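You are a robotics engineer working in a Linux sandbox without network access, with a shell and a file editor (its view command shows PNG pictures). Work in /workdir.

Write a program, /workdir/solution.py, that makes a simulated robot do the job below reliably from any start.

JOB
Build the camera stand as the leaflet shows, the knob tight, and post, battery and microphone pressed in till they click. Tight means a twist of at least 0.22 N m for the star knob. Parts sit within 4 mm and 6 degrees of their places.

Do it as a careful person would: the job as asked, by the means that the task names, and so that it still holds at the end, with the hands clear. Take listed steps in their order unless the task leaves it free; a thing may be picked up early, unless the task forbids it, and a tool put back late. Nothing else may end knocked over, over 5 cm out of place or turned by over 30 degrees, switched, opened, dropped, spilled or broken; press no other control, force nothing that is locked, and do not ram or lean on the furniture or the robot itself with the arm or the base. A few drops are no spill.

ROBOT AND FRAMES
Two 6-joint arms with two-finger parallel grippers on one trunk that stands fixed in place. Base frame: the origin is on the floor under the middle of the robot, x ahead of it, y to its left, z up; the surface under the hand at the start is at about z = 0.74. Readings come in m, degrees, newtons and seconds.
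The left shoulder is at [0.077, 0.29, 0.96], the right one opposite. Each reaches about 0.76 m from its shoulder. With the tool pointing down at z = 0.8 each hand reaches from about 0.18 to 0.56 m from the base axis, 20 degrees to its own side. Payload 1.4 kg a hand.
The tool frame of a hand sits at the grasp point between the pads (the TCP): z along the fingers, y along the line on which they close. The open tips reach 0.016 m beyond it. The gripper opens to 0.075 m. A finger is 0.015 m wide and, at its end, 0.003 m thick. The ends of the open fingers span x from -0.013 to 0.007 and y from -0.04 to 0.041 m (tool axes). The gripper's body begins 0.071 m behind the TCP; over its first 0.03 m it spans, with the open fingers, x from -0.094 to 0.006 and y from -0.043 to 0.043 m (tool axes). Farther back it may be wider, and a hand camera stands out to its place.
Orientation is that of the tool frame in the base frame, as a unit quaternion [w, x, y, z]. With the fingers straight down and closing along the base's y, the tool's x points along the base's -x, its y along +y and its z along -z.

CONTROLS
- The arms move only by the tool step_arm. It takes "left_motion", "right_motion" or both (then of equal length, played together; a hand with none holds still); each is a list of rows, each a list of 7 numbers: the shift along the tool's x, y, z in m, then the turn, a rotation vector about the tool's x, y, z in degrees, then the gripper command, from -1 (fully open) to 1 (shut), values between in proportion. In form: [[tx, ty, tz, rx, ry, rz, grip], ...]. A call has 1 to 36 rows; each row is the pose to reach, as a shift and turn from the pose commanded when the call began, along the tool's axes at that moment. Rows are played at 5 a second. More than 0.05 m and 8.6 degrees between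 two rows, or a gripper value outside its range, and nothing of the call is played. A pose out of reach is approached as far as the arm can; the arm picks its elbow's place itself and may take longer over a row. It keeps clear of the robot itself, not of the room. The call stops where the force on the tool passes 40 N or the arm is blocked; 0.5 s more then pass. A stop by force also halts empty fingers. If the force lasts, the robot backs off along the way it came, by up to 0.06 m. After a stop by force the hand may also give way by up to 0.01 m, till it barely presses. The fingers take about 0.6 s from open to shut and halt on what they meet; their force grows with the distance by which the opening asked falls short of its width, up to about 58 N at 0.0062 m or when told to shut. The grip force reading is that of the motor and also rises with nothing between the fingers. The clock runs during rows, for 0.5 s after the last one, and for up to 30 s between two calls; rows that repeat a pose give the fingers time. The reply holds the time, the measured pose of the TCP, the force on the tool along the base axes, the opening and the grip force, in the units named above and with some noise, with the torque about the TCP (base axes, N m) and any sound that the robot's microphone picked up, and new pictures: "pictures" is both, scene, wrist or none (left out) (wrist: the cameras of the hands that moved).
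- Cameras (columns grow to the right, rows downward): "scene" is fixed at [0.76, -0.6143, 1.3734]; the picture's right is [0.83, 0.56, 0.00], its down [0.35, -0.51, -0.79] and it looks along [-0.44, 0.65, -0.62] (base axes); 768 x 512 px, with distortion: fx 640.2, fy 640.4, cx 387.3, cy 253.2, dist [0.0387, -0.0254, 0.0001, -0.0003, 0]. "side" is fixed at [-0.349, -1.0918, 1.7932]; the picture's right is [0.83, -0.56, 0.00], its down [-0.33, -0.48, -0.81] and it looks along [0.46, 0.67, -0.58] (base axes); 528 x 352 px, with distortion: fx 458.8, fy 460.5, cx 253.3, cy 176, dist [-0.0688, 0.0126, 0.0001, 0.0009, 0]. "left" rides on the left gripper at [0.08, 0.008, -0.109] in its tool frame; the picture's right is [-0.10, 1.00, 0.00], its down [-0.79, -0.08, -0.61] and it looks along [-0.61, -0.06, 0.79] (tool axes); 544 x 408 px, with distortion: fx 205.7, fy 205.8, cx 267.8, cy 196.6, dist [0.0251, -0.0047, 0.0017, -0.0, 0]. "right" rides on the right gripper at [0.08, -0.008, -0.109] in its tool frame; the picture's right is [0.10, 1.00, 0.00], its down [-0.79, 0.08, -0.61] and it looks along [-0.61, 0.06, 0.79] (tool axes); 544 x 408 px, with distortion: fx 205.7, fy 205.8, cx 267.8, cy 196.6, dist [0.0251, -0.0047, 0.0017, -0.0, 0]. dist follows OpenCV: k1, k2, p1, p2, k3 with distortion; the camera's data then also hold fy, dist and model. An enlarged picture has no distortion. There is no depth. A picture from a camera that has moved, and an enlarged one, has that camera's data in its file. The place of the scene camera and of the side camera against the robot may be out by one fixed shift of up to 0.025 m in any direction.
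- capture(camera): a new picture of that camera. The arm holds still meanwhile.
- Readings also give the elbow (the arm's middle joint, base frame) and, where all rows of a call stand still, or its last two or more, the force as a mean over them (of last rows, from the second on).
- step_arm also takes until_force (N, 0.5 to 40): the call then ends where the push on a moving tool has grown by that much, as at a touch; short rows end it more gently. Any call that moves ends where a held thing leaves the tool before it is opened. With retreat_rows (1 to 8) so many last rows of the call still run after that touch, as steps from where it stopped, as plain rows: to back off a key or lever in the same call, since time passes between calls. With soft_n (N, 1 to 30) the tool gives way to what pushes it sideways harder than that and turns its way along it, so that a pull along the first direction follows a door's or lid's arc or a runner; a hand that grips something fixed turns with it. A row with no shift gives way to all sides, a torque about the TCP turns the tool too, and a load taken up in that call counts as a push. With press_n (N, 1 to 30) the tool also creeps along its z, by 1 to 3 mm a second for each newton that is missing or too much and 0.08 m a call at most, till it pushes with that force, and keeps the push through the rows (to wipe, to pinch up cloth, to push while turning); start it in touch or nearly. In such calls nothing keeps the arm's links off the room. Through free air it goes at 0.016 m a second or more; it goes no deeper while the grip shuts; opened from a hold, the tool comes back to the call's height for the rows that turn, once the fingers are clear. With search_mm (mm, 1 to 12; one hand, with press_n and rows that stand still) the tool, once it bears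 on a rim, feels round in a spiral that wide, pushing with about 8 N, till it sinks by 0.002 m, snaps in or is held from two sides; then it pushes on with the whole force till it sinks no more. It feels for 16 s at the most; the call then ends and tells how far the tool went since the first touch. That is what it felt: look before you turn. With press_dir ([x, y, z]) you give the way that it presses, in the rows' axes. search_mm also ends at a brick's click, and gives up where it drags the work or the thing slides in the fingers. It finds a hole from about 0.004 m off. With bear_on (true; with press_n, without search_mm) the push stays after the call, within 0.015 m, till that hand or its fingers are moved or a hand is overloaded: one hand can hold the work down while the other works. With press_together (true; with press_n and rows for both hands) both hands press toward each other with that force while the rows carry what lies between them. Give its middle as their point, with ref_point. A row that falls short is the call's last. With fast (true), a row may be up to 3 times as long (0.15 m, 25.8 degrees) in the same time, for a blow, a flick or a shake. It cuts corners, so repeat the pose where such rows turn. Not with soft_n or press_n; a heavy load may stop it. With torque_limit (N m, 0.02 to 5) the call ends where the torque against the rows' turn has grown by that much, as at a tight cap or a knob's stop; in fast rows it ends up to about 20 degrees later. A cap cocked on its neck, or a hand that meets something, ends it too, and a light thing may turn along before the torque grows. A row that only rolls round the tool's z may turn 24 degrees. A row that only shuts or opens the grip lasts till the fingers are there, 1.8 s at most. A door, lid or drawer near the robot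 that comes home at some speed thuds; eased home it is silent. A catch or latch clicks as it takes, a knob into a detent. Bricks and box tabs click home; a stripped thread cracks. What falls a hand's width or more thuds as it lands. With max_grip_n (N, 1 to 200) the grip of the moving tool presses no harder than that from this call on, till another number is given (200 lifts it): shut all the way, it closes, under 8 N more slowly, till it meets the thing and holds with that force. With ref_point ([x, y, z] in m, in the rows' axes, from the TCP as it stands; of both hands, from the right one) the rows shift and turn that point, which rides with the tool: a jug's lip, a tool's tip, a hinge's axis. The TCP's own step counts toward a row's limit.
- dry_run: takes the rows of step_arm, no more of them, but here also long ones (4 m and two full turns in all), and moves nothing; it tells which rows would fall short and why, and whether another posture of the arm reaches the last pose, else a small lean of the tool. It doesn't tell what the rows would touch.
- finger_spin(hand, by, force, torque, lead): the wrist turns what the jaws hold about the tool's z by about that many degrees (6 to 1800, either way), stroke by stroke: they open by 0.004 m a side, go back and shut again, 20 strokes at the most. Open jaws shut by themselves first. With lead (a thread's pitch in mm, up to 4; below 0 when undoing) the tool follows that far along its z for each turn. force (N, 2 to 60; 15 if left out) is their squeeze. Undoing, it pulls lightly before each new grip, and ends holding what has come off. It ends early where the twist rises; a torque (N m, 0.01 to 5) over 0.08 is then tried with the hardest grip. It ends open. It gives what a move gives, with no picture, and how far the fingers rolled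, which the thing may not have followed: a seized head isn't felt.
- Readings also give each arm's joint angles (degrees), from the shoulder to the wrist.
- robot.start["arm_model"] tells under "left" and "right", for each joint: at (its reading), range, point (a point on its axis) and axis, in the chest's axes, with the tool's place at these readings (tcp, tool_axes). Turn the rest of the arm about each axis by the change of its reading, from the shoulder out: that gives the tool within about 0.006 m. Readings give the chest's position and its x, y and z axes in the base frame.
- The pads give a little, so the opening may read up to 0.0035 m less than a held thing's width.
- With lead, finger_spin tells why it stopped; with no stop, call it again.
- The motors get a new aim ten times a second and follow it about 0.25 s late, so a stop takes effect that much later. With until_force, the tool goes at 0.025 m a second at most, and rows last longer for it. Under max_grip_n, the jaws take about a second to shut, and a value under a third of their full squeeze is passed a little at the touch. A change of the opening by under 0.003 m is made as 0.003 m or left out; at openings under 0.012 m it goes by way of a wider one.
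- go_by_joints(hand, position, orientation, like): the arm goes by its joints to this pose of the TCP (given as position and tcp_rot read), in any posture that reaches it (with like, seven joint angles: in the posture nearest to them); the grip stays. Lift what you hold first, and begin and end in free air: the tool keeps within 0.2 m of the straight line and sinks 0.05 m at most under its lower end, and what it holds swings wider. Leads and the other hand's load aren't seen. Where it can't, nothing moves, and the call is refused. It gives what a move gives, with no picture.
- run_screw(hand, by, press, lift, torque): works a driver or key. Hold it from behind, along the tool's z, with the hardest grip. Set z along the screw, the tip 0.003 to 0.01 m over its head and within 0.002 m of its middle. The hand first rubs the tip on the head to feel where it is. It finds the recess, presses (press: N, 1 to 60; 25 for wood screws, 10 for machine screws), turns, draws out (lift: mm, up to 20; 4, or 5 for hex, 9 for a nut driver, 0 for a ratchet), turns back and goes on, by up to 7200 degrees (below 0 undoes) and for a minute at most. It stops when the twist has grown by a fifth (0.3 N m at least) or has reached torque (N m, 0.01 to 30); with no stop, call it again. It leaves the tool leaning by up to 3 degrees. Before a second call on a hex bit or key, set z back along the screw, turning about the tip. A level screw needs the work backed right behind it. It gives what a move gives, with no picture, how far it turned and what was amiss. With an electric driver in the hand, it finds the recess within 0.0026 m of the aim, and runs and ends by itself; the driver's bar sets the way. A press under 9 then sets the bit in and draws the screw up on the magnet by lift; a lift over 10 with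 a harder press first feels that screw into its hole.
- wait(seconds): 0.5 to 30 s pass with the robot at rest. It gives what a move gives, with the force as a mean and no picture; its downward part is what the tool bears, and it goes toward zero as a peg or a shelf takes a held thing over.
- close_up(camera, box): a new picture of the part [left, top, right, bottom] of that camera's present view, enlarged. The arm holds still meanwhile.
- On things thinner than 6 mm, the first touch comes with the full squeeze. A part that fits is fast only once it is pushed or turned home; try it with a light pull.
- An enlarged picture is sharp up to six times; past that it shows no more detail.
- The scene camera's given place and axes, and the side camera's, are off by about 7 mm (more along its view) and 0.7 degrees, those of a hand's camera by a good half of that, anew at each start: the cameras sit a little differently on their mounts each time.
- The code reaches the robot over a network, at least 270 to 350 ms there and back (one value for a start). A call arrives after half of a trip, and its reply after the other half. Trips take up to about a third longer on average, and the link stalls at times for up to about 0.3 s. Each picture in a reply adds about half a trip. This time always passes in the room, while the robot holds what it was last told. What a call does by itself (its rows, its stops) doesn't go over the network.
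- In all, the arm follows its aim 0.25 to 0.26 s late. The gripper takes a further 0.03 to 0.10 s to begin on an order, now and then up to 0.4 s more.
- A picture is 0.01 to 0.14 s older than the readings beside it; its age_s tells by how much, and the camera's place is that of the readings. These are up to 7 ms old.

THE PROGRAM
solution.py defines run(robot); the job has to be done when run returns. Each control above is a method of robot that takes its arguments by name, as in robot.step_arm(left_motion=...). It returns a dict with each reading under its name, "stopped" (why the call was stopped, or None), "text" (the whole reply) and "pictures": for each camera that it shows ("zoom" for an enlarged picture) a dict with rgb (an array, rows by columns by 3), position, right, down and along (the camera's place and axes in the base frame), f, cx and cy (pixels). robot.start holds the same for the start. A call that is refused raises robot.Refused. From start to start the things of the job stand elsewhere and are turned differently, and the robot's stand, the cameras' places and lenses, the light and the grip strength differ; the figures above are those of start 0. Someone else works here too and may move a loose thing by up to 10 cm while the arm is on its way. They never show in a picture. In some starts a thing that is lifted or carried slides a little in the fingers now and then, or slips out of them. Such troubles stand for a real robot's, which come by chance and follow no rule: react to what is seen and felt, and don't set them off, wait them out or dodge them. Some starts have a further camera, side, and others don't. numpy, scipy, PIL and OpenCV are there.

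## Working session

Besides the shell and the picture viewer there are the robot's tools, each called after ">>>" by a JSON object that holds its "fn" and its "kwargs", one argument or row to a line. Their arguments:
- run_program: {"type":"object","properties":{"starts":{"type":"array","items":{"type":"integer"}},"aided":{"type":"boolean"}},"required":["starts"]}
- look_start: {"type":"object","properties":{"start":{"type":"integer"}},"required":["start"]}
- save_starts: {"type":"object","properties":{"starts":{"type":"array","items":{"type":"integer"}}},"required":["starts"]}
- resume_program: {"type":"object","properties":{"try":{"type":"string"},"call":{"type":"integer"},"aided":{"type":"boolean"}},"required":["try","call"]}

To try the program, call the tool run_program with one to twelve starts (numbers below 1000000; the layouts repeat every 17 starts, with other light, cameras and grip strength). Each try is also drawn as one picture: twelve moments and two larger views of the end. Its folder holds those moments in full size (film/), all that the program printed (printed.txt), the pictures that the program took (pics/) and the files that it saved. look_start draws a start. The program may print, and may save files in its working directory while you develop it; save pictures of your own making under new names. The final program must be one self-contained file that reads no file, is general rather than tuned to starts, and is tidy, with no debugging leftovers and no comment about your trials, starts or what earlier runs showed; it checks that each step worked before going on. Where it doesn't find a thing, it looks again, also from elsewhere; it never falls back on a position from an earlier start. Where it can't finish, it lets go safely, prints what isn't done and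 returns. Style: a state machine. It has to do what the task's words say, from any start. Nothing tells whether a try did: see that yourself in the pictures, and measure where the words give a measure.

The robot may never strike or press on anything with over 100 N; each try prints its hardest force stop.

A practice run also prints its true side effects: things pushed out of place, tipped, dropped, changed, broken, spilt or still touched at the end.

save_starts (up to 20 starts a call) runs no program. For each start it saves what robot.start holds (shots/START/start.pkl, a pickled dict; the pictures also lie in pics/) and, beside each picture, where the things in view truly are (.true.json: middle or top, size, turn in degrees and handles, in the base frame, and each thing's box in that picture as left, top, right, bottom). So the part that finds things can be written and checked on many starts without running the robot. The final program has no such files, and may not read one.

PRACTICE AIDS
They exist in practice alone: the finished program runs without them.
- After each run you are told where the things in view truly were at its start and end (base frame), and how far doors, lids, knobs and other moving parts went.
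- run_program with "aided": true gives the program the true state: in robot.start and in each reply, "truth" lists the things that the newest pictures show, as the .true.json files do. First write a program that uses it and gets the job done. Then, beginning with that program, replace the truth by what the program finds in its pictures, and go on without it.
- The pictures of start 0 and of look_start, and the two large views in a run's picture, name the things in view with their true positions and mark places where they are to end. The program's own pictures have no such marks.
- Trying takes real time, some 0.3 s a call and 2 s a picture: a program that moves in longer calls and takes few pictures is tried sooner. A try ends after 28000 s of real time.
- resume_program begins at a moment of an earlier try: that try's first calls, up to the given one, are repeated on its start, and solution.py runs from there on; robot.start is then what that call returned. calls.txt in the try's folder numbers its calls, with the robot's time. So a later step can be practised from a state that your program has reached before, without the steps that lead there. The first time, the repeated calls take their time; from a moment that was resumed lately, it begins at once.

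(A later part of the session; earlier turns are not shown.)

```bash
cd /workdir; cat dev/src/g_plan.py
```

```text
# ---------------------------------------------------------------- planning

PERCHES = {side: [joints_for(side, downward((x, -y * s, z), heading * DEG * s, tilt * DEG)) for x, y, z, heading, tilt in (
    (0.29, 0.25, 1.03, 15, 30), (0.27, 0.22, 1.15, 15, 42), (0.27, 0.32, 1.04, 12, 28), (0.28, 0.33, 1.18, 0, 48))]
    for side, s in SIDE.items()}
SPARE_OPENING, BACK_OFF, LIFT, HOVER = 15 * MM, 40 * MM, 14 * MM, 9 * MM
REGRASP_COST, TIGHT = 3.0, 0.36
KNOB_GRIP, KNOB_OPENING = np.array([0, 0, 20 * MM]), 52 * MM
GRIP_DEPTHS = ((3 * MM, 0.0), (8 * MM, 0.15), (11.5 * MM, 0.45), (14.5 * MM, 1.0))


def other(side):
    return "left" if side == "right" else "right"


def finger_points(opening):
    """Balls that fill both fingers, in the tool's frame."""
    one = FINGER_BALLS + [0, opening / 2, 0, 0]
    return np.vstack([one, one * [1, -1, 1, 1]])


def placed_balls(T, balls):
    return np.c_[apply(T, balls[:, :3]), balls[:, 3]]


def link_balls(joints):
    """Balls along the forearm and the wrist."""
    forearm = joints[2] + np.linspace(0, 1, 8)[:, None] * (joints[3] - joints[2])
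    link = unit(joints[4] - joints[3])
    outward = unit(np.cross(link, np.cross(joints[2] - joints[1], joints[3] - joints[2])))
    return np.c_[np.vstack([forearm, (joints[3] + joints[4]) / 2, joints[4] + 0.05 * outward]), np.full(10, 0.036)]


def arm_balls(belief, side, q):
    """Balls that roughly fill an arm with open fingers."""
    T, joints, _ = chain(side, q + belief.joint_error(side, q))
    mounting = belief.mounting(side)
    hand = placed_balls(mounting @ T, np.vstack([HAND_BALLS, finger_points(FULL_OPENING)[::9]]))
    return np.vstack([hand, link_balls(apply(mounting, joints))])


def gap_between(a, b):
    return (np.linalg.norm(a[:, None, :3] - b[:, :3], axis=2) - a[:, 3:] - b[:, 3]).min()


def route_length(side, a, b):
    A, B = tool_pose(side, a), tool_pose(side, b)
    return norm(A[:3, 3] - B[:3, 3]) + 0.12 * norm(b - a)


class Ground:
    """The part of the table that is known to be free of other things: where the kit lay, and what was seen bare."""

    def __init__(self):
        self.corners, self.bare = np.zeros((0, 2)), np.zeros(Overhead.GRID.shape[:2], np.uint8)
        self.note_parts([])

    def cells(self, points):
        cells = np.round((points[:, :2] - Overhead.GRID[0, 0, :2]) / Overhead.CELL).astype(np.int32)
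        return np.clip(cells, 0, np.array(self.bare.shape[::-1], np.int32) - 1)

    def note_parts(self, footprints):
        for points in footprints:
            outline = cv2.convexHull(self.cells(points))
            cv2.fillConvexPoly(self.bare, outline, 1)
            cv2.polylines(self.bare, [outline], True, 1, 9)
        self.corners = np.vstack([self.corners] + [points[:, :2] for points in footprints])
        self.near_edge, far = self.corners[:, 0].min(initial=0.4), self.corners[:, 0].max(initial=0.45)
        before_robot = [(x, y) for x in (0.0, min(0.5, far - 0.14)) for y in (-0.38, 0.38)]
        self.fence = ConvexHull(np.vstack([self.corners, before_robot])).equations
        self.left_limit = max(0.42, self.corners[:, 1].max(initial=0) + 0.08)

    def carries(self, points):
        u, v = self.cells(points).T
        return (points[:, 0].min() > self.near_edge and (points[:, :2] @ self.fence[:, :2].T + self.fence[:, 2]).max() < 0
                and self.bare[v, u].mean() > 0.95)


class Room:
    """What one arm, with whatever it holds, has to keep clear of.

    Beyond the ground that the kit was laid out on, the arm stays above a slope, for other things stand there.
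    """

    def __init__(self, belief, ground, side, seated=(), mate=None):
        self.side, self.mounting = side, belief.mounting(side)
        self.error = belief.joint_error(side, belief.joints[side])
        self.poses = {name: belief.where(name) for name in PARTS if name in belief and belief.root(name) != side}
        for name in seated:
            self.poses[name] = self.seat(name)
        self.things = {name: (PARTS[name].shape, inv(T), apply(T, PARTS[name].shape.middle))
                       for name, T in self.poses.items()}
        self.mate = arm_balls(belief, other(side), belief.joints[other(side)] if mate is None else mate)
        self.fence, self.wall = ground.fence, ground.left_limit

    def seat(self, name):
        return self.poses[PARTS[name].host] @ PARTS[name].seat

    def joints(self, T):
        return joints_for(self.side, inv(self.mounting) @ T) - self.error

    def tool(self, q):
        return self.mounting @ tool_pose(self.side, q + self.error)

    def strain(self, T):
        """How awkward these tool poses are; infinite out of reach."""
        q = self.joints(T)
        room, tilt = joint_room(q), np.arccos(np.clip(-T[..., 2, 2], -1, 1))
        cost = (0.35 * (tilt / (30 * DEG)) ** 2 + (np.maximum(14 * DEG - room, 0) / (12 * DEG)) ** 2
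                + 0.15 * (q[..., 5] / (90 * DEG)) ** 2 + (np.maximum(q[..., 0] - 50 * DEG, 0) / (11 * DEG)) ** 2)
        return np.where(room > 2 * DEG, cost, np.inf)

    def gap_to_things(self, balls, skip=()):
        gap = 0.05
        for name, (shape, back, middle) in self.things.items():
            near = np.linalg.norm(balls[:, :3] - middle, axis=1) - balls[:, 3] < shape.radius + gap
            if name not in skip and near.any():
                gap = min(gap, (shape.distance(apply(back, balls[near, :3])) - balls[near, 3]).min())
        return gap

    def gaps(self, q, opening, load=None, skip=()):
        """The free space round the arm and its load (points in the tool's frame): to things, and to the table."""
        T, joints, _ = chain(self.side, q + self.error)
        T, joints = self.mounting @ T, apply(self.mounting, joints)
        hand = np.vstack([finger_points(opening), HAND_BALLS + [0, 0, 0, 3 * MM]]
                         + ([] if load is None else [np.c_[load, np.zeros(len(load))]]))
        hand = placed_balls(T, hand)
        balls = np.vstack([hand, link_balls(joints)])
        x, y, z, radius = balls.T
        beyond = (balls[:, :2] @ self.fence[:, :2].T + self.fence[:, 2]).max(1)
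        slope = (0.04 + 0.45 * (z - TABLE) - radius - beyond).min()
        trunk = np.minimum(np.maximum(hand[:, 0] - 0.16, hand[:, 2] - 0.92),
                           np.hypot(hand[:, 0] - 0.05, hand[:, 1]) - 0.06) - hand[:, 3]
        mate = gap_between(np.vstack([balls[radius > 8 * MM], balls[::7]]), self.mate)
        self.why = dict(slope=slope - .02, wall=self.wall - (y + radius).max(), trunk=trunk.min(), mate=mate - .015, table=(z - radius).min() - TABLE, **{n: self.gap_to_things(balls, [m for m in self.things if m != n]) for n in self.things if n not in skip}) if TRACE.get('why') else None  #dev
        bounds = min(slope - 0.02, self.wall - (y + radius).max(), trunk.min(), mate - 0.015)
        return min(self.gap_to_things(balls, skip), bounds + 0.03 if bounds > 0 else bounds), (z - radius).min() - TABLE

    def close_quarters(self, name, tool, width, opening, rise, least=0.0):
        """The drawback of taking or leaving a part with this tool pose; infinite if something is in the way."""
        worst = 0.0
        for T, apart in ((tool, opening), (tool, width), (shift(z=rise) @ tool, width),
                         (tool @ shift(z=-BACK_OFF / 2), opening), (tool @ shift(z=-BACK_OFF), opening),
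                         (shift(z=rise / 2) @ tool, width))[:5 + (rise > 2 * LIFT)]:
            q = self.joints(T)
            self.why = dict(reach=-1)  #dev
            if joint_room(q) < 1.5 * DEG:
                return np.inf
            things, table = self.gaps(q, apart, None, [name])
            if things < least + MM or table < least:
                return np.inf
            worst = max(worst, 0.8 * (1 - things / (7 * MM)), 0.3 * (1 - table / (3 * MM)))
        return worst

    def way_out(self, T, opening):
        """The tool pose backed off along the fingers till the hand is in the clear, as far as it reaches."""
        best = T
        for back in np.arange(0.02, 0.141, 0.01):
            q = self.joints(T @ shift(z=-back))
            things, table = self.gaps(q, opening) if joint_room(q) > 1.5 * DEG else (0, 0)
            if things < MM:
                break
            best = T @ shift(z=-back)
            if back > BACK_OFF and things > 0.025 and table > 0.045:
                break
        return best

    def route(self, start, goal, opening, load=None, ease=1.0, effort=60):
        """Postures that lead from one to another, or None; ease scales the room to spare.

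        Trees of paths grow from both ends till they meet, and the path is then cut short.
        """
        side = self.side
        ends = [(self.tool(q), *self.gaps(q, opening, load)) for q in (start, goal)]

        def roomy(q):
            T, (things, table) = self.tool(q), self.gaps(q, opening, load)
            away = [norm(T[:3, 3] - E[:3, 3]) + 0.03 * angle_of(inv(E) @ T) for E, _, _ in ends]
            return (things >= min([0.025 * ease] + [gap - 1.5 * MM + 0.15 * ease * max(d - 0.03, 0)
                                                    for (_, gap, _), d in zip(ends, away)])
                    and table >= min([0.09 * ease] + [gap - 1.5 * MM + 0.35 * ease * d
                                                      for (_, _, gap), d in zip(ends, away)]))

        def toward(a, b):
            """The last posture with room on the straight way from a to b."""
            count, last = int(route_length(side, a, b) / 0.016) + 1, a
            for k in range(1, count + 1):
                if not roomy(a + (b - a) * k / count):
                    return last
                last = a + (b - a) * k / count
            return b

        def extend(tree, target):
            path = min(tree, key=lambda p: norm((p[-1] - target) * [3, 3, 2.5, 1.2, 1, 0.6]))
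            q = toward(path[-1], target)
            if q is not path[-1]:
                tree.append(path + [q])
            return tree[-1] if q is not path[-1] else None

        self.last_route = ends, 0  #dev
        if toward(start, goal) is goal:
            return [goal]
        trees = [[[start]], [[goal]]]
        for k, target in enumerate(self.detours([end[0] for end in ends], effort)):
            grown = extend(trees[k % 2], target)
            met = grown and extend(trees[1 - k % 2], grown[-1])
            if met and met[-1] is grown[-1]:
                path = grown + met[-2::-1] if k % 2 == 0 else met + grown[-2::-1]
                path = [a + (b - a) * share for a, b in zip(path, path[1:]) for share in (0, 1 / 3, 2 / 3)] + [goal]
                self.last_route = ends, k  #dev
                short, at = [], 0
                while at < len(path) - 1:
                    at = next(j for j in range(len(path) - 1, at, -1)
                              if j == at + 1 or toward(path[at], path[j]) is path[j])
                    short.append(path[at])
                return short
        return None

    def detours(self, ends, count):
        """Postures to try as waypoints, for the two ends by turns: above and behind them first, then at random."""
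        dice = np.random.default_rng(count)
        steps = [(0.09, 0.02, 0), (0, 0, 0.08), (0.14, 0.07, 0), (0.22, 0.14, 0), (0.03, 0.08, 0), (0.28, 0.2, 0)]
        for k in range(count):
            T = ends[k % 2]
            inward = unit((shoulder(self.side) - T[:3, 3]) * [1, 1, 0])
            for attempt in range(30):
                if k // 2 < len(steps):
                    up, near, back = np.array(steps[k // 2]) * 0.85 ** attempt
                    S = shift(*(up * Z + near * inward)) @ T @ shift(z=-back)
                else:
                    size = dice.choice([0.025, 0.06, 0.12])
                    S = blend(T, ends[1 - k % 2], dice.uniform() * (size > 0.1))
                    S = shift(*dice.normal(size * 0.7 * Z, size)) @ S @ pose(rot(dice.normal(0, 3 * size, 3)))
                q = self.joints(S)
                if joint_room(q) > 2 * DEG:
                    yield q
                    break
            else:
                yield PERCHES[self.side][0]

    def viewpoints(self, target, opening, turned=0.0):
        """Postures from which the hand's camera sees a point well, the best first."""
        heading = np.arctan2(*(target - shoulder(self.side))[1::-1])
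        sight, poses, costs = np.array([-0.3, 0, 0.954]), [], []
        for turn, tilt, distance in product(np.radians([-70, -35, 0, 35, 70]), np.radians([-12, 3, 18, 33, 48]),
                                            (0.24, 0.31, 0.39, 0.47)):
            T = downward(target, heading + turn, tilt)
            poses.append(T @ shift(*-(SIDE_MOUNTS[self.side][:3, 3] + distance * sight)))
            costs.append(7 * distance + 0.8 * tilt + 1.2 * abs(turn - turned))
        poses = np.array(poses)
        costs = np.array(costs) + self.strain(poses)
        for k in np.argsort(costs)[:np.isfinite(costs).sum()]:
            q = self.joints(poses[k])
            things, table = self.gaps(q, opening)
            if things > 0.03 and table > 0.1:
                yield q


class Grasps:
    """All the ways to hold a part: tool poses in its frame, with the width between the pads and a drawback."""

    def __init__(self, part):
        found = []
        for (place, line, width, cost), sign, (depth, drawback) in product(
                part.grips, (-1, 1), GRIP_DEPTHS):
            y = sign * line
            balls = np.vstack([finger_points(width + 2 * MM), HAND_BALLS + [0, 0, 0, 2 * MM]])
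            for pitch in np.arange(48) * 7.5 * DEG:
                z = rot(y * pitch) @ -Z
                x = np.cross(y, z)
                G = pose(np.array([x, y, z]).T, place - depth * z + (12 * MM - depth) / 3 * x)
                if (any((rest @ S @ G)[2, 2] < -0.2 for rest in part.rests for S in part.likenesses[:8])
                        and (part.shape.distance(apply(G, balls[:, :3])) > balls[:, 3] - MM).all()):
                    found += [np.r_[(S @ G).ravel(), width, cost + drawback] for S in part.likenesses]
        found = np.array(found)
        found = found[np.unique(np.round(found[:, :16], 4) + 0.0, axis=0, return_index=True)[1]]
        self.poses, self.widths, self.costs = found[:, :16].reshape(-1, 4, 4), found[:, 16], found[:, 17]
        self.steepest = 0.6 if len(part.turns) > 12 else 0.2

    def suit(self, T):
        """Which of them come from above and keep the fingers off the table, for the part at this pose."""
        tools = T @ self.poses
        tips = np.array([(7, 0, 15, 1), (-5, 0, 15, 1), (-17, 0, 0, 1)]) * [MM, MM, MM, 1]
        slope = np.abs(tools[:, 2, 1])
        lowest = (tools[:, 2] @ tips.T).min(1) - slope * (self.widths / 2 + 5 * MM)
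        return (tools[:, 2, 2] < -0.2) & (slope < self.steepest) & (lowest > TABLE + 0.8 * MM)


class Plan:
    """One carry of a part: by which hand, how held, and where to (a likeness of its seat, or a spot on the table).

    A small part may be taken askew by a turn about the upright; it comes round as the fingers close.
    """

    def __init__(self, side, grasp, width, skew=0.0, likeness=None, spot=None):
        self.side, self.grasp, self.width, self.skew = side, grasp, width, skew
        self.likeness, self.spot = likeness, spot

    def pick(self, here):
        return askew(here @ self.grasp, self.skew)

    def opening(self, here):
        return opening_for(self.width, here @ self.grasp, self.skew)


def askew(tools, skew):
    turned = tools.copy()
    turned[..., :3, :3] = rz(skew) @ tools[..., :3, :3]
    return turned


def opening_for(width, tool, skew=0.0):
    """How wide to come at a part; less so where one finger is nearer to the table than the other."""
    spare = SPARE_OPENING if abs(tool[2, 1]) < 0.2 else SPARE_OPENING / 2
    return min(width / np.cos(skew) + spare + 0.02 * abs(np.tan(skew)), FULL_OPENING)


class Planner:
    """Chooses hands and grasps, with stops on the table where one grasp cannot serve from pick to seat."""

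    def __init__(self, belief):
        self.belief = belief
        self.ground, self.grasps, self.banned = Ground(), {}, []

    def room(self, side, seated=(), alone=False):
        """The room for an arm; alone, the other arm is taken to be as far out of the way as it goes."""
        return Room(self.belief, self.ground, side, seated, PERCHES[other(side)][-1] if alone else None)

    def lift_for(self, name):
        """How far a part has to rise to come free of what it stands in."""
        parent = self.belief.parent[name]
        return LIFT + (0 if parent is None or parent in SIDE else 26 * MM if parent == "block" else PARTS[name].clear)

    def spots(self, name, rest, rooms):
        """Poses on free, known table for a part in this resting pose, each with a drawback for close neighbours."""
        part = PARTS[name]
        skin = apply(rest, part.skin[::len(part.skin) // 40 + 1])
        period = 2 * np.pi / (len(part.turns) if abs(rest[2, 2]) > 0.9 else 1)
        places = [np.array([x, y, TABLE]) for x in np.arange(0.25, 0.6, 0.03) for y in np.arange(-0.33, 0.34, 0.035)]
        places = [p for p in places if self.ground.carries(p + 0.025 * np.array([X, -X, Y, -Y]))]
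        tries = [pose(rz(yaw), place) for place in places for yaw in np.arange(0, period - 0.01, 15 * DEG)]
        found = []
        for k in np.random.default_rng(0).permutation(len(tries)):
            points = apply(tries[k], skin)
            if self.ground.carries(points):
                gap = min(room.gap_to_things(np.c_[points, np.zeros(len(points))], [name]) for room in rooms)
                if gap > 0.012:
                    found.append((tries[k] @ rest, max(0.0, 1 - gap / 0.04)))
            if len(found) == 260:
                break
        return found

    def plan(self, name, width=None, seated=(), early=False):
        """The next carry of a part that lies somewhere or is held (by this width); None if there is no way.

        With `seated`, it plans as if those parts were mounted. With `early` as well, the part is first
        taken to a spot now, from where it can be mounted then.
        """
        if name not in self.grasps:
            self.grasps[name] = Grasps(PARTS[name])
        search, rests = Search(self, name, width, seated, early), list(PARTS[name].rests)
        for _ in range(6):
            best = search.best()
            while rests and (best is None or (best[0] > REGRASP_COST + 2 and not search.spots)):
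                search.add_spots(rests.pop(0))
                best = search.best()
            if best is None or (seated and not early) or self.passable(name, best[1]):
                break
            trace("no route for", name, best[1].side, round(float(best[0]), 2))  #dev
            search.discourage(best[1])
            best = None
        trace("plan", name, len(seated), early, best and (best[1].side, round(float(best[0]), 2), best[1].width, (best[1].grasp[:3, 3] * 1e3).round().tolist(), "skew", round(best[1].skew / DEG), "tilt", round(np.degrees(np.arccos(-(search.here @ best[1].grasp)[2, 2]))), None if best[1].spot is None else best[1].spot[:2, 3].round(2).tolist()))  #dev

    def stations(self, name, plan, room):
        """The tool's poses on a carry: before the pick, after the lift, above the goal, and at the goal."""
        here = self.belief.where(name)
        pick = plan.pick(here)
        goal = (room.seat(name) @ plan.likeness if plan.spot is None else plan.spot) @ plan.grasp
        above = shift(z=PARTS[name].clear + HOVER if plan.spot is None else LIFT) @ goal
        if self.belief.parent[name] in SIDE:
            return pick, pick, above, goal
        return room.way_out(pick, plan.opening(here)), shift(z=self.lift_for(name)) @ pick, above, goal

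    def stroke(self):
        """The hand and the tool poses, in the knob's upright frame, of the longest clockwise stroke round the knob."""
        centre, best = self.belief.where("knob")[:3, 3], (0, None, None)
        for side, tilt in product(SIDE, np.radians([0, 12, 22, 32, 42])):
            room, run = self.room(side, (), True), []
            ahead = np.arctan2(*(centre - shoulder(side))[1::-1])
            for heading in ahead + np.radians(np.arange(110, -111, -10)):
                grasp = downward(KNOB_GRIP, heading, tilt) @ shift(2 * MM, 0, -5 * MM)
                q = room.joints(shift(*centre) @ grasp)
                fine = joint_room(q) > 7 * DEG and room.gaps(q, KNOB_OPENING, None, ["knob"])[0] > 6 * MM
                run = run + [grasp] if fine else []
                if min(len(run), 17) - 8 * tilt > best[0]:
                    best = (min(len(run), 17) - 8 * tilt, side, run)
        return best[1:]

    def passable(self, name, plan):
        """Whether there are ways to the part and with it to its goal."""
        room = self.room(plan.side, (), True)
        before, lifted, above, _ = room.joints(np.array(self.stations(name, plan, room)))
        if self.belief.parent[name] not in SIDE:
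            opening = plan.opening(self.belief.where(name))
            if room.route(PERCHES[plan.side][0], before, opening, None, TIGHT, 120) is None:
                trace("  no way there", why_ends(room, opening))  #dev
                return False
            del room.things[name]
        load = apply(inv(plan.grasp), PARTS[name].skin)
        way = room.route(lifted, above, plan.width, load, TIGHT, 120)
        trace("  carry", way is not None, why_ends(room, plan.width, load))  #dev
        return way is not None


class Search:
    """The cheapest chain of carries. Costs start from reach alone; close quarters are checked on the best chain only."""

    def __init__(self, planner, name, width, seated, early):
        belief, part, grasps = planner.belief, PARTS[name], planner.grasps[name]
        self.planner, self.name, self.early, self.here = planner, name, early, belief.where(name)
        self.later = {side: planner.room(side, seated, True) for side in SIDE}
        self.now = {side: planner.room(side, (), True) for side in SIDE} if early else self.later
        self.holder = belief.parent[name] if belief.parent[name] in SIDE else None
        pickable = grasps.suit(self.here) & (self.holder is None)
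        useful = np.flatnonzero(np.any([pickable] + [grasps.suit(shift(z=TABLE) @ rest) for rest in part.rests], 0))
        self.sides, self.useful = np.repeat(list(SIDE), len(useful)), np.tile(useful, 2)
        self.poses, self.widths, self.costs = (a[self.useful] for a in (grasps.poses, grasps.widths, grasps.costs))
        pickable = pickable[self.useful]
        if self.holder:
            self.poses = np.concatenate([self.poses, [belief.between(name, self.holder)[0]]])
            self.sides, self.widths, self.costs, pickable = map(
                np.append, (self.sides, self.widths, self.costs, pickable), (self.holder, width, 0, False))
        small = part.shape.radius < 0.06 and belief.parent[name] is None
        self.skews = np.radians([0, -20, 20, -35, 35][:5 if small and len(part.turns) > 12 else 3 if small else 1])
        self.goals = self.later["left"].seat(name) @ np.array(part.goals)
        self.picking = np.full((len(self.poses), len(self.skews)), np.inf)
        self.seating = np.full((len(self.poses), len(self.goals)), np.inf)
        for side, room in self.later.items():
            mine = (self.sides == side) & pickable
            tools = self.here @ self.poses[mine]
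            costs = self.costs[mine] + 4 * np.maximum(np.abs(tools[:, 2, 1]) - 0.1, 0)
            for tool in (T for banned, hand, T in planner.banned if (banned, hand) == (name, side)):
                costs = costs + 2.5 * (np.abs(tools - tool).max((1, 2)) < 0.2)
            for j, skew in enumerate(self.skews):
                self.picking[mine, j] = 0.6 * room.strain(askew(tools, skew)) + costs + 4 * abs(skew)
            mine = (self.sides == side) & (self.costs < 3)
            tools = self.goals @ self.poses[mine, None]
            self.seating[mine] = 0.8 * (room.strain(tools) + room.strain(shift(z=part.clear + HOVER) @ tools))
        self.spots, self.resting, self.checked = [], np.zeros((len(self.poses), 0), np.float32), set()
        if self.holder:
            self.picking[-1, 0] = 0.0
            self.checked.add(("pick", len(self.poses) - 1, 0))

    def add_spots(self, rest):
        spots = self.planner.spots(self.name, rest, {self.now["left"], self.later["left"]})
        suits = self.planner.grasps[self.name].suit(shift(z=TABLE) @ rest)[self.useful]
        suits &= np.abs((rest @ self.poses)[:len(suits), 2, 1]) < 0.55
        if self.holder:
            suits = np.append(suits, (rest @ self.poses[-1])[2, 2] < -0.2)
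        resting = np.full((len(self.poses), len(spots)), np.inf, np.float32)
        for side, room in self.later.items():
            mine = (self.sides == side) & suits
            sloping = 4 * np.maximum(np.abs((rest @ self.poses[mine])[:, 2, 1]) - 0.1, 0)
            for j, (T, drawback) in enumerate(spots):
                resting[mine, j] = 0.6 * room.strain(T @ self.poses[mine]) + drawback / 2 + sloping
        self.spots += [T for T, _ in spots]
        self.resting = np.hstack([self.resting, resting])

    def discourage(self, plan):
        """Makes the grasps like that of a plan dearer, or (for a part in the hand) its goal."""
        if not self.holder:
            alike = np.abs(self.poses - plan.grasp)[:, :3, :3].max((1, 2)) < 0.3
            self.picking[alike & (self.sides == plan.side)] += 1.5
        elif plan.spot is None:
            self.seating[-1, np.argmin(self.seating[-1])] += 4
        else:
            self.resting[-1, [norm(T[:3, 3] - plan.spot[:3, 3]) < 0.06 for T in self.spots]] += 4

    def check(self, table, key, rooms, tool, rise, skew=0.0):
        """Adds the cost of close quarters to an entry, once; True if that changed little."""
        if key in self.checked:
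            return True
        self.checked.add(key)
        side, width = self.sides[key[1]], self.widths[key[1]]
        opening, tool = opening_for(width, tool, skew), askew(tool, skew)
        least = -MM if self.holder and key[1] == len(self.poses) - 1 else 0.0
        added = max(room[side].close_quarters(self.name, tool, width, opening, rise, least) for room in rooms)
        table[key[1:]] += added
        return added < 0.05

    def best(self):
        """The cost of the cheapest chain and its first carry."""
        part, lift = PARTS[self.name], self.planner.lift_for(self.name)
        live = np.flatnonzero(np.isfinite(self.resting).any(1))
        for _ in range(1500):
            picking, direct = self.picking.min(1), self.seating.min(1)
            onward, stopping, from_spot = direct, [np.full(len(direct), np.inf)], []
            while len(live) and len(from_spot) < 3 and not (from_spot and np.isfinite(picking + onward).any()):
                totals = self.resting[live] + (self.costs + onward)[live, None].astype(np.float32)
                from_spot.append((totals.min(0), live[totals.argmin(0)]))
                stopping.append(stopping[0].copy())
                stopping[-1][live] = (self.resting[live] + from_spot[-1][0]).min(1) + REGRASP_COST
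                onward = np.minimum(direct, stopping[-1])
            costs = picking + (stopping[-1] if self.early else onward)
            k = first = int(np.argmin(costs))
            if not np.isfinite(costs[k]):
                return None
            s = int(np.argmin(self.picking[k]))
            sound = self.check(self.picking, ("pick", k, s), [self.now], self.here @ self.poses[k], lift, self.skews[s])
            stops, level = [], len(from_spot)
            while stopping[level][k] < direct[k] or (self.early and not stops):
                level -= 1
                j = int(np.argmin(self.resting[k] + from_spot[level][0]))
                stops.append(self.spots[j])
                for k in (k, from_spot[level][1][j]):
                    sound &= self.check(self.resting, ("rest", k, j), [self.now, self.later][:1 + self.early],
                                        self.spots[j] @ self.poses[k], LIFT)
            g = int(np.argmin(self.seating[k]))
            sound &= self.check(self.seating, ("seat", k, g), [self.later], self.goals[g] @ self.poses[k], part.clear + HOVER)
            if sound:
                return costs[first], Plan(str(self.sides[first]), self.poses[first], self.widths[first], self.skews[s],
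                                          *((None, stops[0]) if stops else (part.goals[g], None)))
        return None
```

```bash
cd /workdir; cat dev/src/f_sight.py dev/src/e_belief.py
```

```text
# ------------------------------------------------------------------- sight

SIDE_MOUNTS = {side: pose(Rotation.from_matrix([[0.097 * s, -0.7871, -0.6091], [0.9953, 0.0767 * s, 0.0594 * s],
                                                [0, -0.612, 0.7909]]).as_matrix(), (0.08, -0.008 * s, -0.109))
               for side, s in SIDE.items()}
ON_TABLE = spread(300, 300, 0.3, 0.1, 0.1, 30)
WORK_AREA = np.array([(x, y, TABLE) for x in np.arange(0.2, 0.8, 0.06) for y in np.arange(-0.42, 0.5, 0.06)])


def along_link(a, b):
    z = unit(b - a)
    x = unit(np.cross(z, (0.1, 1, 0.01)))
    return pose(np.array([x, np.cross(z, x), z]).T, a)


class Sight:
    """Keeps the belief true to the pictures: follows the parts that are known and seeks the others."""

    def __init__(self, robot, belief, openings):
        self.robot, self.belief, self.openings = robot, belief, openings
        self.lenses, self.whites, self.frames = {}, {}, {}
        self.marks = {name: 0.0 for name, part in PARTS.items() if part.mark is not None}
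        for camera, picture in robot.start["pictures"].items():
            view = self.lenses[camera] = View(picture)
            if camera in SIDE:
                self.frames[camera] = camera + " eye"
                belief.put(camera + " eye", camera, SIDE_MOUNTS[camera], spread(3.5, 3.5, 6, 0.4, 0.4, 0.4))
            else:
                self.frames[camera] = camera
                belief.put(camera, None, view.stated_pose, spread(14, 14, 18, 0.6, 0.6, 0.6))

    def known(self):
        return [name for name in PARTS if name in self.belief]

    def snap(self, camera, points=None, border=0.02):
        """A new picture: the whole view, or enlarged round these points. None if they are out of view."""
        if points is None:
            return self.develop(camera, self.robot.capture(camera=camera)["pictures"][camera], True)
        lens = self.lenses[camera]
        placed = apply(inv(self.belief.where(self.frames[camera])), points)
        placed = placed[(placed[:, 2] > 0.03) & lens.inside(lens.project(placed), -20)]
        if not len(placed):
            return None
        pixels, margin = lens.project(placed), lens.f * border / np.median(placed[:, 2])
        low, high = pixels.min(0) - margin, pixels.max(0) + margin
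        half = lens.size / 2 * np.clip(((high - low) / lens.size).max(), 1 / 6, 0.95)
        middle = np.clip((low + high) / 2, half, lens.size - half)
        box = [int(round(v)) for v in np.r_[middle - half, middle + half]]
        return self.develop(camera, self.robot.close_up(camera=camera, box=box)["pictures"]["zoom"], False)

    def develop(self, camera, picture, whole):
        view = View(picture)
        view.camera, view.frame = camera, self.frames[camera]
        if whole or camera not in self.whites:
            points = apply(inv(self.belief.where(view.frame)), WORK_AREA[np.abs(WORK_AREA[:, 0] - 0.44) < 0.2])
            seen = Match(view, None, self.blockers(view.frame)).unblocked(points)
            colours = view.at(view.colours, view.project(points[seen]))
            if len(colours) > 15:
                colours = colours[np.argsort(colours.sum(1))]
                self.whites[camera] = np.median(colours[len(colours) // 2:len(colours) * 9 // 10], 0)
        view.white = self.whites.get(camera, np.percentile(view.colours[::8, ::8], 75, (0, 1)))
        return view

    def blockers(self, frame, but=None):
        """Whatever may stand before a thing: its shape, the camera's pose in it, and a margin."""
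        belief, things = self.belief, []
        for side in SIDE:
            tool, mounting = belief.where(side), belief.mounting(side)
            things += [(FINGERS[s], tool @ shift(y=s * self.openings[side] / 2), 1.5 * MM) for s in (-1, 1)]
            things.append((HAND, tool, 4 * MM))
            if frame != side + " eye":
                joints = apply(mounting, chain(side, belief.joints[side])[1])
                stalk = apply(tool, [(-0.015, 0, -0.113), (0.09, 0, -0.115)])
                things += [(shape, along_link(a, b), 0.0) for shape, a, b in (
                    (LINK, joints[1], joints[2]), (LINK, joints[2], joints[3]), (WRIST, joints[3], joints[4]),
                    (STALK, *stalk))]
        things += [(PARTS[name].shape, belief.where(name), 0.8 * MM) for name in self.known() if name != but]
        eye = belief.where(frame)
        return [(shape, inv(T) @ eye, margin) for shape, T, margin in things]

    def matcher(self, view, name):
        return Match(view, PARTS[name].shape, self.blockers(view.frame, name), PARTS[name].tint)

    def take_in(self, view, name, fit):
        self.belief.observe(view.frame, name, fit.pose, fit.covariance(), fit.covariance() @ fit.pull)

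    def calibrate(self, view):
        """Places a hand's camera on its hand by the open fingers."""
        expected, covariance = self.belief.doubt(view.frame, view.camera)
        fit = Match(view, OPEN_FINGERS).locate(expected, covariance)
        trace("fingers", view.camera, fit and round(fit.score, 2))  #dev
        if fit is None or fit.score < 0.5:
            return False
        fit.information = np.linalg.inv(np.linalg.inv(fit.information) + spread(0.25, 0.15, 0.3, 0.4, 0.4, 0.4))
        fit.pull = np.zeros(6)
        self.take_in(view, view.camera, fit)
        return True

    def slack(self, name):
        """What may have shifted unseen, and how: a held part between the pads, or the foot of a pile on the table."""
        root = self.belief.root(name)
        if root in SIDE:
            A = adjoint(self.belief.between(name, root)[0])
            return name, A @ spread(4, 0.1, 4, 0.3, 6, 0.3) @ A.T
        T = self.belief.where(root)
        return root, about(T, apply(T, PARTS[root].shape.centre), spread(5, 5, 0.05, 0.05, 0.05, 4))

    def follow(self, view, name, widen=1.0):
        """Looks for a part where it is believed to be, and failing that, within its slack.

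        True if it is there, False if it should be in sight but is not, None if the picture cannot tell.
        """
        match = self.matcher(view, name)
        expected, covariance = self.belief.doubt(view.frame, name)
        match.samples(expected)
        if match.in_sight < 28:
            return None
        well_seen = match.in_sight > 0.5 * match.possible
        covariance = 2 * covariance + spread(*SETTLED)
        fit = match.locate(expected, covariance)
        good = self.credible(match, fit, 0.42)
        if widen and not (good and fit.score > 0.52 and fit.surprise < 3.2):
            loose, slack = self.slack(name)
            A = widen * adjoint(self.belief.between(name, loose)[0])
            wide = match.locate(expected, covariance + A @ slack @ A.T)
            if (self.credible(match, wide, 0.5) and wide.share_seen > 0.25
                    and (not good or fit.surprise > 3.2 or wide.score > fit.score + 0.12)):
                trace("  shifted", name, loose)  #dev
                self.belief.loosen(loose, widen ** 2 * slack)
                fit, good = wide, True
        trace_fit(self, view, name, match, fit, expected, good, None)  #dev
        if not good:
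            return False if well_seen else None
        self.belief.loosen(name, spread(*SETTLED))
        self.take_in(view, name, fit)
        self.read_mark(view, name)
        return True

    @staticmethod
    def credible(match, fit, least):
        return (fit is not None and fit.count >= 25 and fit.score > least + 4 / fit.count and fit.surprise < 5
                and match.tint_share(fit.pose) > 0.35)

    def read_mark(self, view, name):
        """Tells the marked face of a part from the plain one opposite, and turns the belief round if need be."""
        part = PARTS[name]
        if part.mark is None:
            return
        reverse = part.flip if len(part.likenesses) > len(part.turns) else part.turns[1]
        middle, width, height = part.mark
        face = np.array([middle + a * width + b * height for a in np.linspace(-1, 1, 15) for b in np.linspace(-1, 1, 9)])
        match, T = self.matcher(view, name), self.belief.between(view.frame, name)[0]
        for sign, S in ((1, T), (-1, T @ reverse)):
            points = apply(S, face)
            facing = -unit(points.mean(0)) @ S[:3, :3] @ unit(np.cross(width, height))
            pixels = view.project(points[match.unblocked(points)])
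            if facing > 0.25 and len(pixels) > 0.6 * len(face) and np.ptp(pixels, axis=0).min() > 14:
                low, high = np.percentile(view.at(view.colours, pixels).mean(1), (8, 92))
                self.marks[name] += sign * facing * np.clip((high - low - 0.38) / 0.2, -1, 1)
                trace("mark", name, sign, round(high - low, 2), round(self.marks[name], 2))  #dev
        if self.marks[name] < 0:
            self.belief.relabel(name, reverse)
            self.marks[name] *= -1

    def corners(self, name):
        return apply(self.belief.where(name), PARTS[name].shape.corners)

    def in_sight(self, camera, name):
        """The share of a part's edges that a camera can see now."""
        frame = self.frames[camera]
        match = Match(self.lenses[camera], PARTS[name].shape, self.blockers(frame, name))
        match.samples(self.belief.between(frame, name)[0])
        return match.in_sight / match.possible

    def look(self, camera, names, points=None, border=0.02, widen=1.0):
        """Takes an enlarged picture of some points (or of the first part) and follows the parts in it."""
        if self.in_sight(camera, names[0]) < 0.12:
            return dict.fromkeys(names)
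        view = self.snap(camera, self.corners(names[0]) if points is None else points, border)
        return {name: view and self.follow(view, name, widen) for name in names if name in self.belief}

    def confirm(self, name, cameras, enough=1, **options):
        """Looks at a part with one camera after another, till enough of them have seen it; answers as follow does."""
        results = []
        for camera in cameras:
            if camera in self.frames and results.count(True) < enough:
                results.append(self.look(camera, [name], **options)[name])
        return True if True in results else False if False in results else None

    def overview(self, camera, picture=None):
        """A whole picture, with the largest known parts followed in it."""
        view = self.snap(camera) if picture is None else self.develop(camera, picture, True)
        for name in ("plate", "block"):
            if name in self.belief:
                self.follow(view, name)
        return view

    def seek(self, view, name, rests, near=None, within=1.0, lean=0.3):
        """Seeks a resting part in a whole picture, and makes sure of it in an enlarged one."""
        part, eye, tries = PARTS[name], self.belief.where(view.frame), []
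        guesses = self.guesses(view, name, rests, near, within)
        for T in guesses + [T @ pose(rz(np.pi)) for T in guesses if name in ("plate", "block")]:
            fit = self.judge(view, name, T, lean)
            tries.append((fit.score, self.laid(part, T, eye @ fit.pose)) if fit else (0.0, T))
        tries.sort(key=lambda t: -t[0])
        best, least = None, 0.46
        for score, T in tries[:2 + (len(tries) > 2 and tries[2][0] > 0)]:
            if least < 0.62 and (best is None or score > 0):
                close = self.snap(view.camera, apply(T, part.shape.corners), 0.035)
                fit = close and self.judge(close, name, T, lean)
                if fit and fit.score > least:
                    best, least = (close, name, T, fit, lean), fit.score
        if best:
            self.adopt(*best)
        return best is not None

    @staticmethod
    def laid(part, rest, seen):
        """The resting pose that is nearest to the one seen."""
        T = pose(rz(yaw_of(seen @ inv(rest)))) @ rest
        T[:2, 3] += (apply(seen, part.shape.centre) - apply(T, part.shape.centre))[:2]
        return T

    def guesses(self, view, name, rests, near=None, within=1.0):
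        """The likeliest resting poses of a part in a picture, the best first."""
        part, eye = PARTS[name], self.belief.where(view.frame)
        flat, results = Overhead(view, eye, self.blockers(view.frame, name)), []
        for rest in rests:
            merits, yaws = flat.merits(part, rest)
            if near is not None:
                merits[np.linalg.norm(flat.GRID[..., :2] - near[:2], axis=2) > within] = 0
            for _ in range(4):
                v, u = np.unravel_index(merits.argmax(), merits.shape)
                results.append((merits[v, u], pose(rz(yaws[v, u]), flat.GRID[v, u]) @ rest))
                cv2.circle(merits, (int(u), int(v)), 7, 0, -1)
        results.sort(key=lambda r: -r[0])
        trace("guesses", view.camera, name, [(round(float(m), 2), (T[:2, 3] * 1e3).round().tolist()) for m, T in results[:4]])  #dev
        return [T for merit, T in results if merit > max(0.6 * results[0][0], 0.1) and self.free(name, T)][:4]

    def free(self, name, T):
        """Whether a part could be there without running through another."""
        points = apply(T, PARTS[name].shape.inner)
        return all((PARTS[thing].shape.distance(apply(inv(self.belief.where(thing)), points)) < -MM).mean() < 0.1
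                   for thing in self.known() if thing != name and self.belief.root(thing) != name)

    def judge(self, view, name, T, lean=0.3):
        """Fits a part round a guessed resting pose; gives the fit if it is credible."""
        match, eye = self.matcher(view, name), self.belief.where(view.frame)
        room, doubt = self.belief.doubt(view.frame, None)
        covariance = (about(T, apply(T, PARTS[name].shape.centre), spread(4, 4, lean, lean, lean, 6))
                      + adjoint(inv(T)) @ doubt @ adjoint(inv(T)).T)
        fit = match.locate(inv(eye) @ T, covariance)
        good = self.credible(match, fit, 0.4) and fit.share_seen > 0.45
        if good and PARTS[name].accent:
            good = match.shows_accent(fit.pose, *PARTS[name].accent)
        trace_fit(self, view, name, match, fit, inv(eye) @ T, good, "judge")  #dev
        return fit if good else None

    def adopt(self, view, name, T, fit, lean=0.0):
        """Takes a part as resting on the table, seen as the fit says."""
        part = PARTS[name]
        T = self.laid(part, T, self.belief.where(view.frame) @ fit.pose)
        covariance = ON_TABLE + (lean > 1) * spread(0, 0, lean, lean, lean, 0)
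        self.belief.put(name, None, T, about(T, apply(T, part.shape.centre), covariance))
        self.take_in(view, name, fit)
        if name in self.marks:
            self.marks[name] = 0.0
            self.read_mark(view, name)


# ------------------------------------------------------------------ belief

SETTLED = (0.03, 0.03, 0.03, 0.02, 0.02, 0.02)
BACKLASH = 0.13 * DEG
WANDER = np.radians([0.08, 0.1, 0.15, 0.2, 0.15, 0.15])


def gravity_torques(side, q):
    T, points, axes = chain(side, q)
    links = [(1, 1.3, (points[1] + points[2]) / 2), (2, 1.0, (points[2] + points[3]) / 2),
             (3, 0.45, (points[3] + points[4]) / 2), (4, 0.4, points[4]), (5, 0.7, points[4] + 0.08 * T[:3, 2])]
    torques = np.zeros(6)
    for last, mass, middle in links:
        lever = middle - points[:last + 1]
        torques[:last + 1] += 9.81 * mass * (lever[:, 0] * axes[:last + 1, 1] - lever[:, 1] * axes[:last + 1, 0])
    return torques


def about(T, point, covariance):
    """A covariance given in the base's axes about a point, as one of the twist of the frame T."""
    A = adjoint(inv(T) @ shift(*point))
    return A @ covariance @ A.T


class Belief:
    """Where cameras, hands and parts truly are: a Kalman filter over a tree of frames.

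    A hand's frame follows from its joint readings and their errors (offset, sag and a wandering rest).
    Every other frame has a pose in its parent, which is None for the room.
    """

    def __init__(self):
        self.covariance = np.zeros((0, 0))
        self.slot, self.value, self.parent = {}, {}, {}
        self.joints, self.play, self.lost = {}, {}, set()

    def __contains__(self, name):
        return name in self.value and name not in self.lost and self.root(name) not in self.lost

    def put(self, name, parent, value, covariance):
        if name not in self.slot:
            self.slot[name] = slice(len(self.covariance), len(self.covariance) + len(covariance))
            self.covariance = np.pad(self.covariance, (0, len(covariance)))
        at = self.slot[name]
        self.covariance[at], self.covariance[:, at] = 0, 0
        self.covariance[at, at] = covariance
        self.value[name], self.parent[name] = value, parent
        self.lost.discard(name)

    def add_arm(self, side, q):
        self.put(side + " base", None, shift(*shoulder(side)), spread(8, 4, 3, 0.5, 0.6, 0.3))
        errors = np.radians([0] * 6 + [0, 0.06, -0.04, 0.3, 0.3, 0] + [0] * 6)
        sigmas = np.r_[np.radians([0.8, 0.9, 1.1, 2.6, 1.6, 2.6, 0, 0.06, 0.15, 0.4, 0.7, 0.5]), WANDER]
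        self.put(side, side + " base", errors, np.diag(sigmas ** 2))
        self.joints[side], self.play[side] = q, 0.0

    def forget(self, name):
        """Marks a part as lost; its last pose stays as a hint."""
        self.attach(name, None)
        self.lost.add(name)

    def loosen(self, name, covariance):
        self.covariance[self.slot[name], self.slot[name]] += covariance

    def note_joints(self, side, q):
        """New readings; the wandering error fades and grows anew with the way travelled."""
        change = q - self.joints[side]
        self.play[side] = np.clip(self.play[side] - change[0], -BACKLASH, BACKLASH)
        self.joints[side] = q
        kept = np.exp(-norm(change) / 0.6)
        at = slice(self.slot[side].stop - 6, self.slot[side].stop)
        self.value[side][12:] *= kept
        self.covariance[at] *= kept
        self.covariance[:, at] *= kept
        self.covariance[at, at] += np.diag((1 - kept ** 2) * WANDER ** 2 + (0.01 * DEG) ** 2)

    def joint_error(self, side, q):
        offset, sag, wander = self.value[side].reshape(3, 6)
        return offset + sag * gravity_torques(side, q) + wander + np.eye(6)[0] * self.play[side]

    def mounting(self, side):
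        return self.value[side + " base"] @ shift(*-shoulder(side))

    def where(self, name):
        if name is None:
            return np.eye(4)
        if name in SIDE:
            q = self.joints[name]
            return self.mounting(name) @ tool_pose(name, q + self.joint_error(name, q))
        return self.where(self.parent[name]) @ self.value[name]

    def slope(self, name):
        """The frame's own twist per unit of each state."""
        J = np.zeros((6, len(self.covariance)))
        if name in SIDE:
            q = self.joints[name] + self.joint_error(name, self.joints[name])
            T = tool_pose(name, q)
            turning = adjoint(pose(T[:3, :3].T)) @ jacobian(name, q)
            J[:, self.slot[name]] = np.hstack([turning, turning * gravity_torques(name, q), turning])
            J[:, self.slot[name + " base"]] = adjoint(inv(T) @ shift(*shoulder(name)))
        elif name is not None:
            J = adjoint(inv(self.value[name])) @ self.slope(self.parent[name])
            J[:, self.slot[name]] += np.eye(6)
        return J

    def between(self, a, b):
        """The pose of b in a, and its slope."""
        T = inv(self.where(a)) @ self.where(b)
        return T, self.slope(b) - adjoint(inv(T)) @ self.slope(a)

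    def doubt(self, a, b):
        """The pose of b in a, and its covariance."""
        T, J = self.between(a, b)
        return T, J @ self.covariance @ J.T

    def observe(self, a, b, measured, covariance, extra=np.zeros(6)):
        """Takes in a measurement of b in a: the pose `measured`, moved on by the twist `extra`."""
        before, step = dict(self.value), np.zeros(len(self.covariance))
        for _ in range(3):
            T, J = self.between(a, b)
            gain = np.linalg.solve(J @ self.covariance @ J.T + covariance, J @ self.covariance).T
            step = gain @ (untwist(inv(T) @ measured) + extra + J @ step)
            for name, value in before.items():
                change = step[self.slot[name]]
                self.value[name] = value + change if name in SIDE else value @ twist(change)
        keep = np.eye(len(step)) - gain @ J
        self.covariance = keep @ self.covariance @ keep.T + gain @ covariance @ gain.T

    def transform(self, name, rows):
        F = np.eye(len(self.covariance))
        F[self.slot[name]] = rows
        self.covariance = F @ self.covariance @ F.T

    def attach(self, name, parent):
        """Hands a frame over to another parent, leaving it where it is."""
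        self.value[name], J = self.between(parent, name)
        self.parent[name] = parent
        self.transform(name, J)

    def relabel(self, name, symmetry):
        """Takes an equivalent pose of a symmetric part as its pose."""
        self.value[name] = self.value[name] @ symmetry
        self.transform(name, adjoint(inv(symmetry)) @ np.eye(len(self.covariance))[self.slot[name]])

    def root(self, name):
        """The hand that carries this part, or the lowest part of the pile that it belongs to."""
        while name not in SIDE and self.parent[name] is not None:
            name = self.parent[name]
        return name
```

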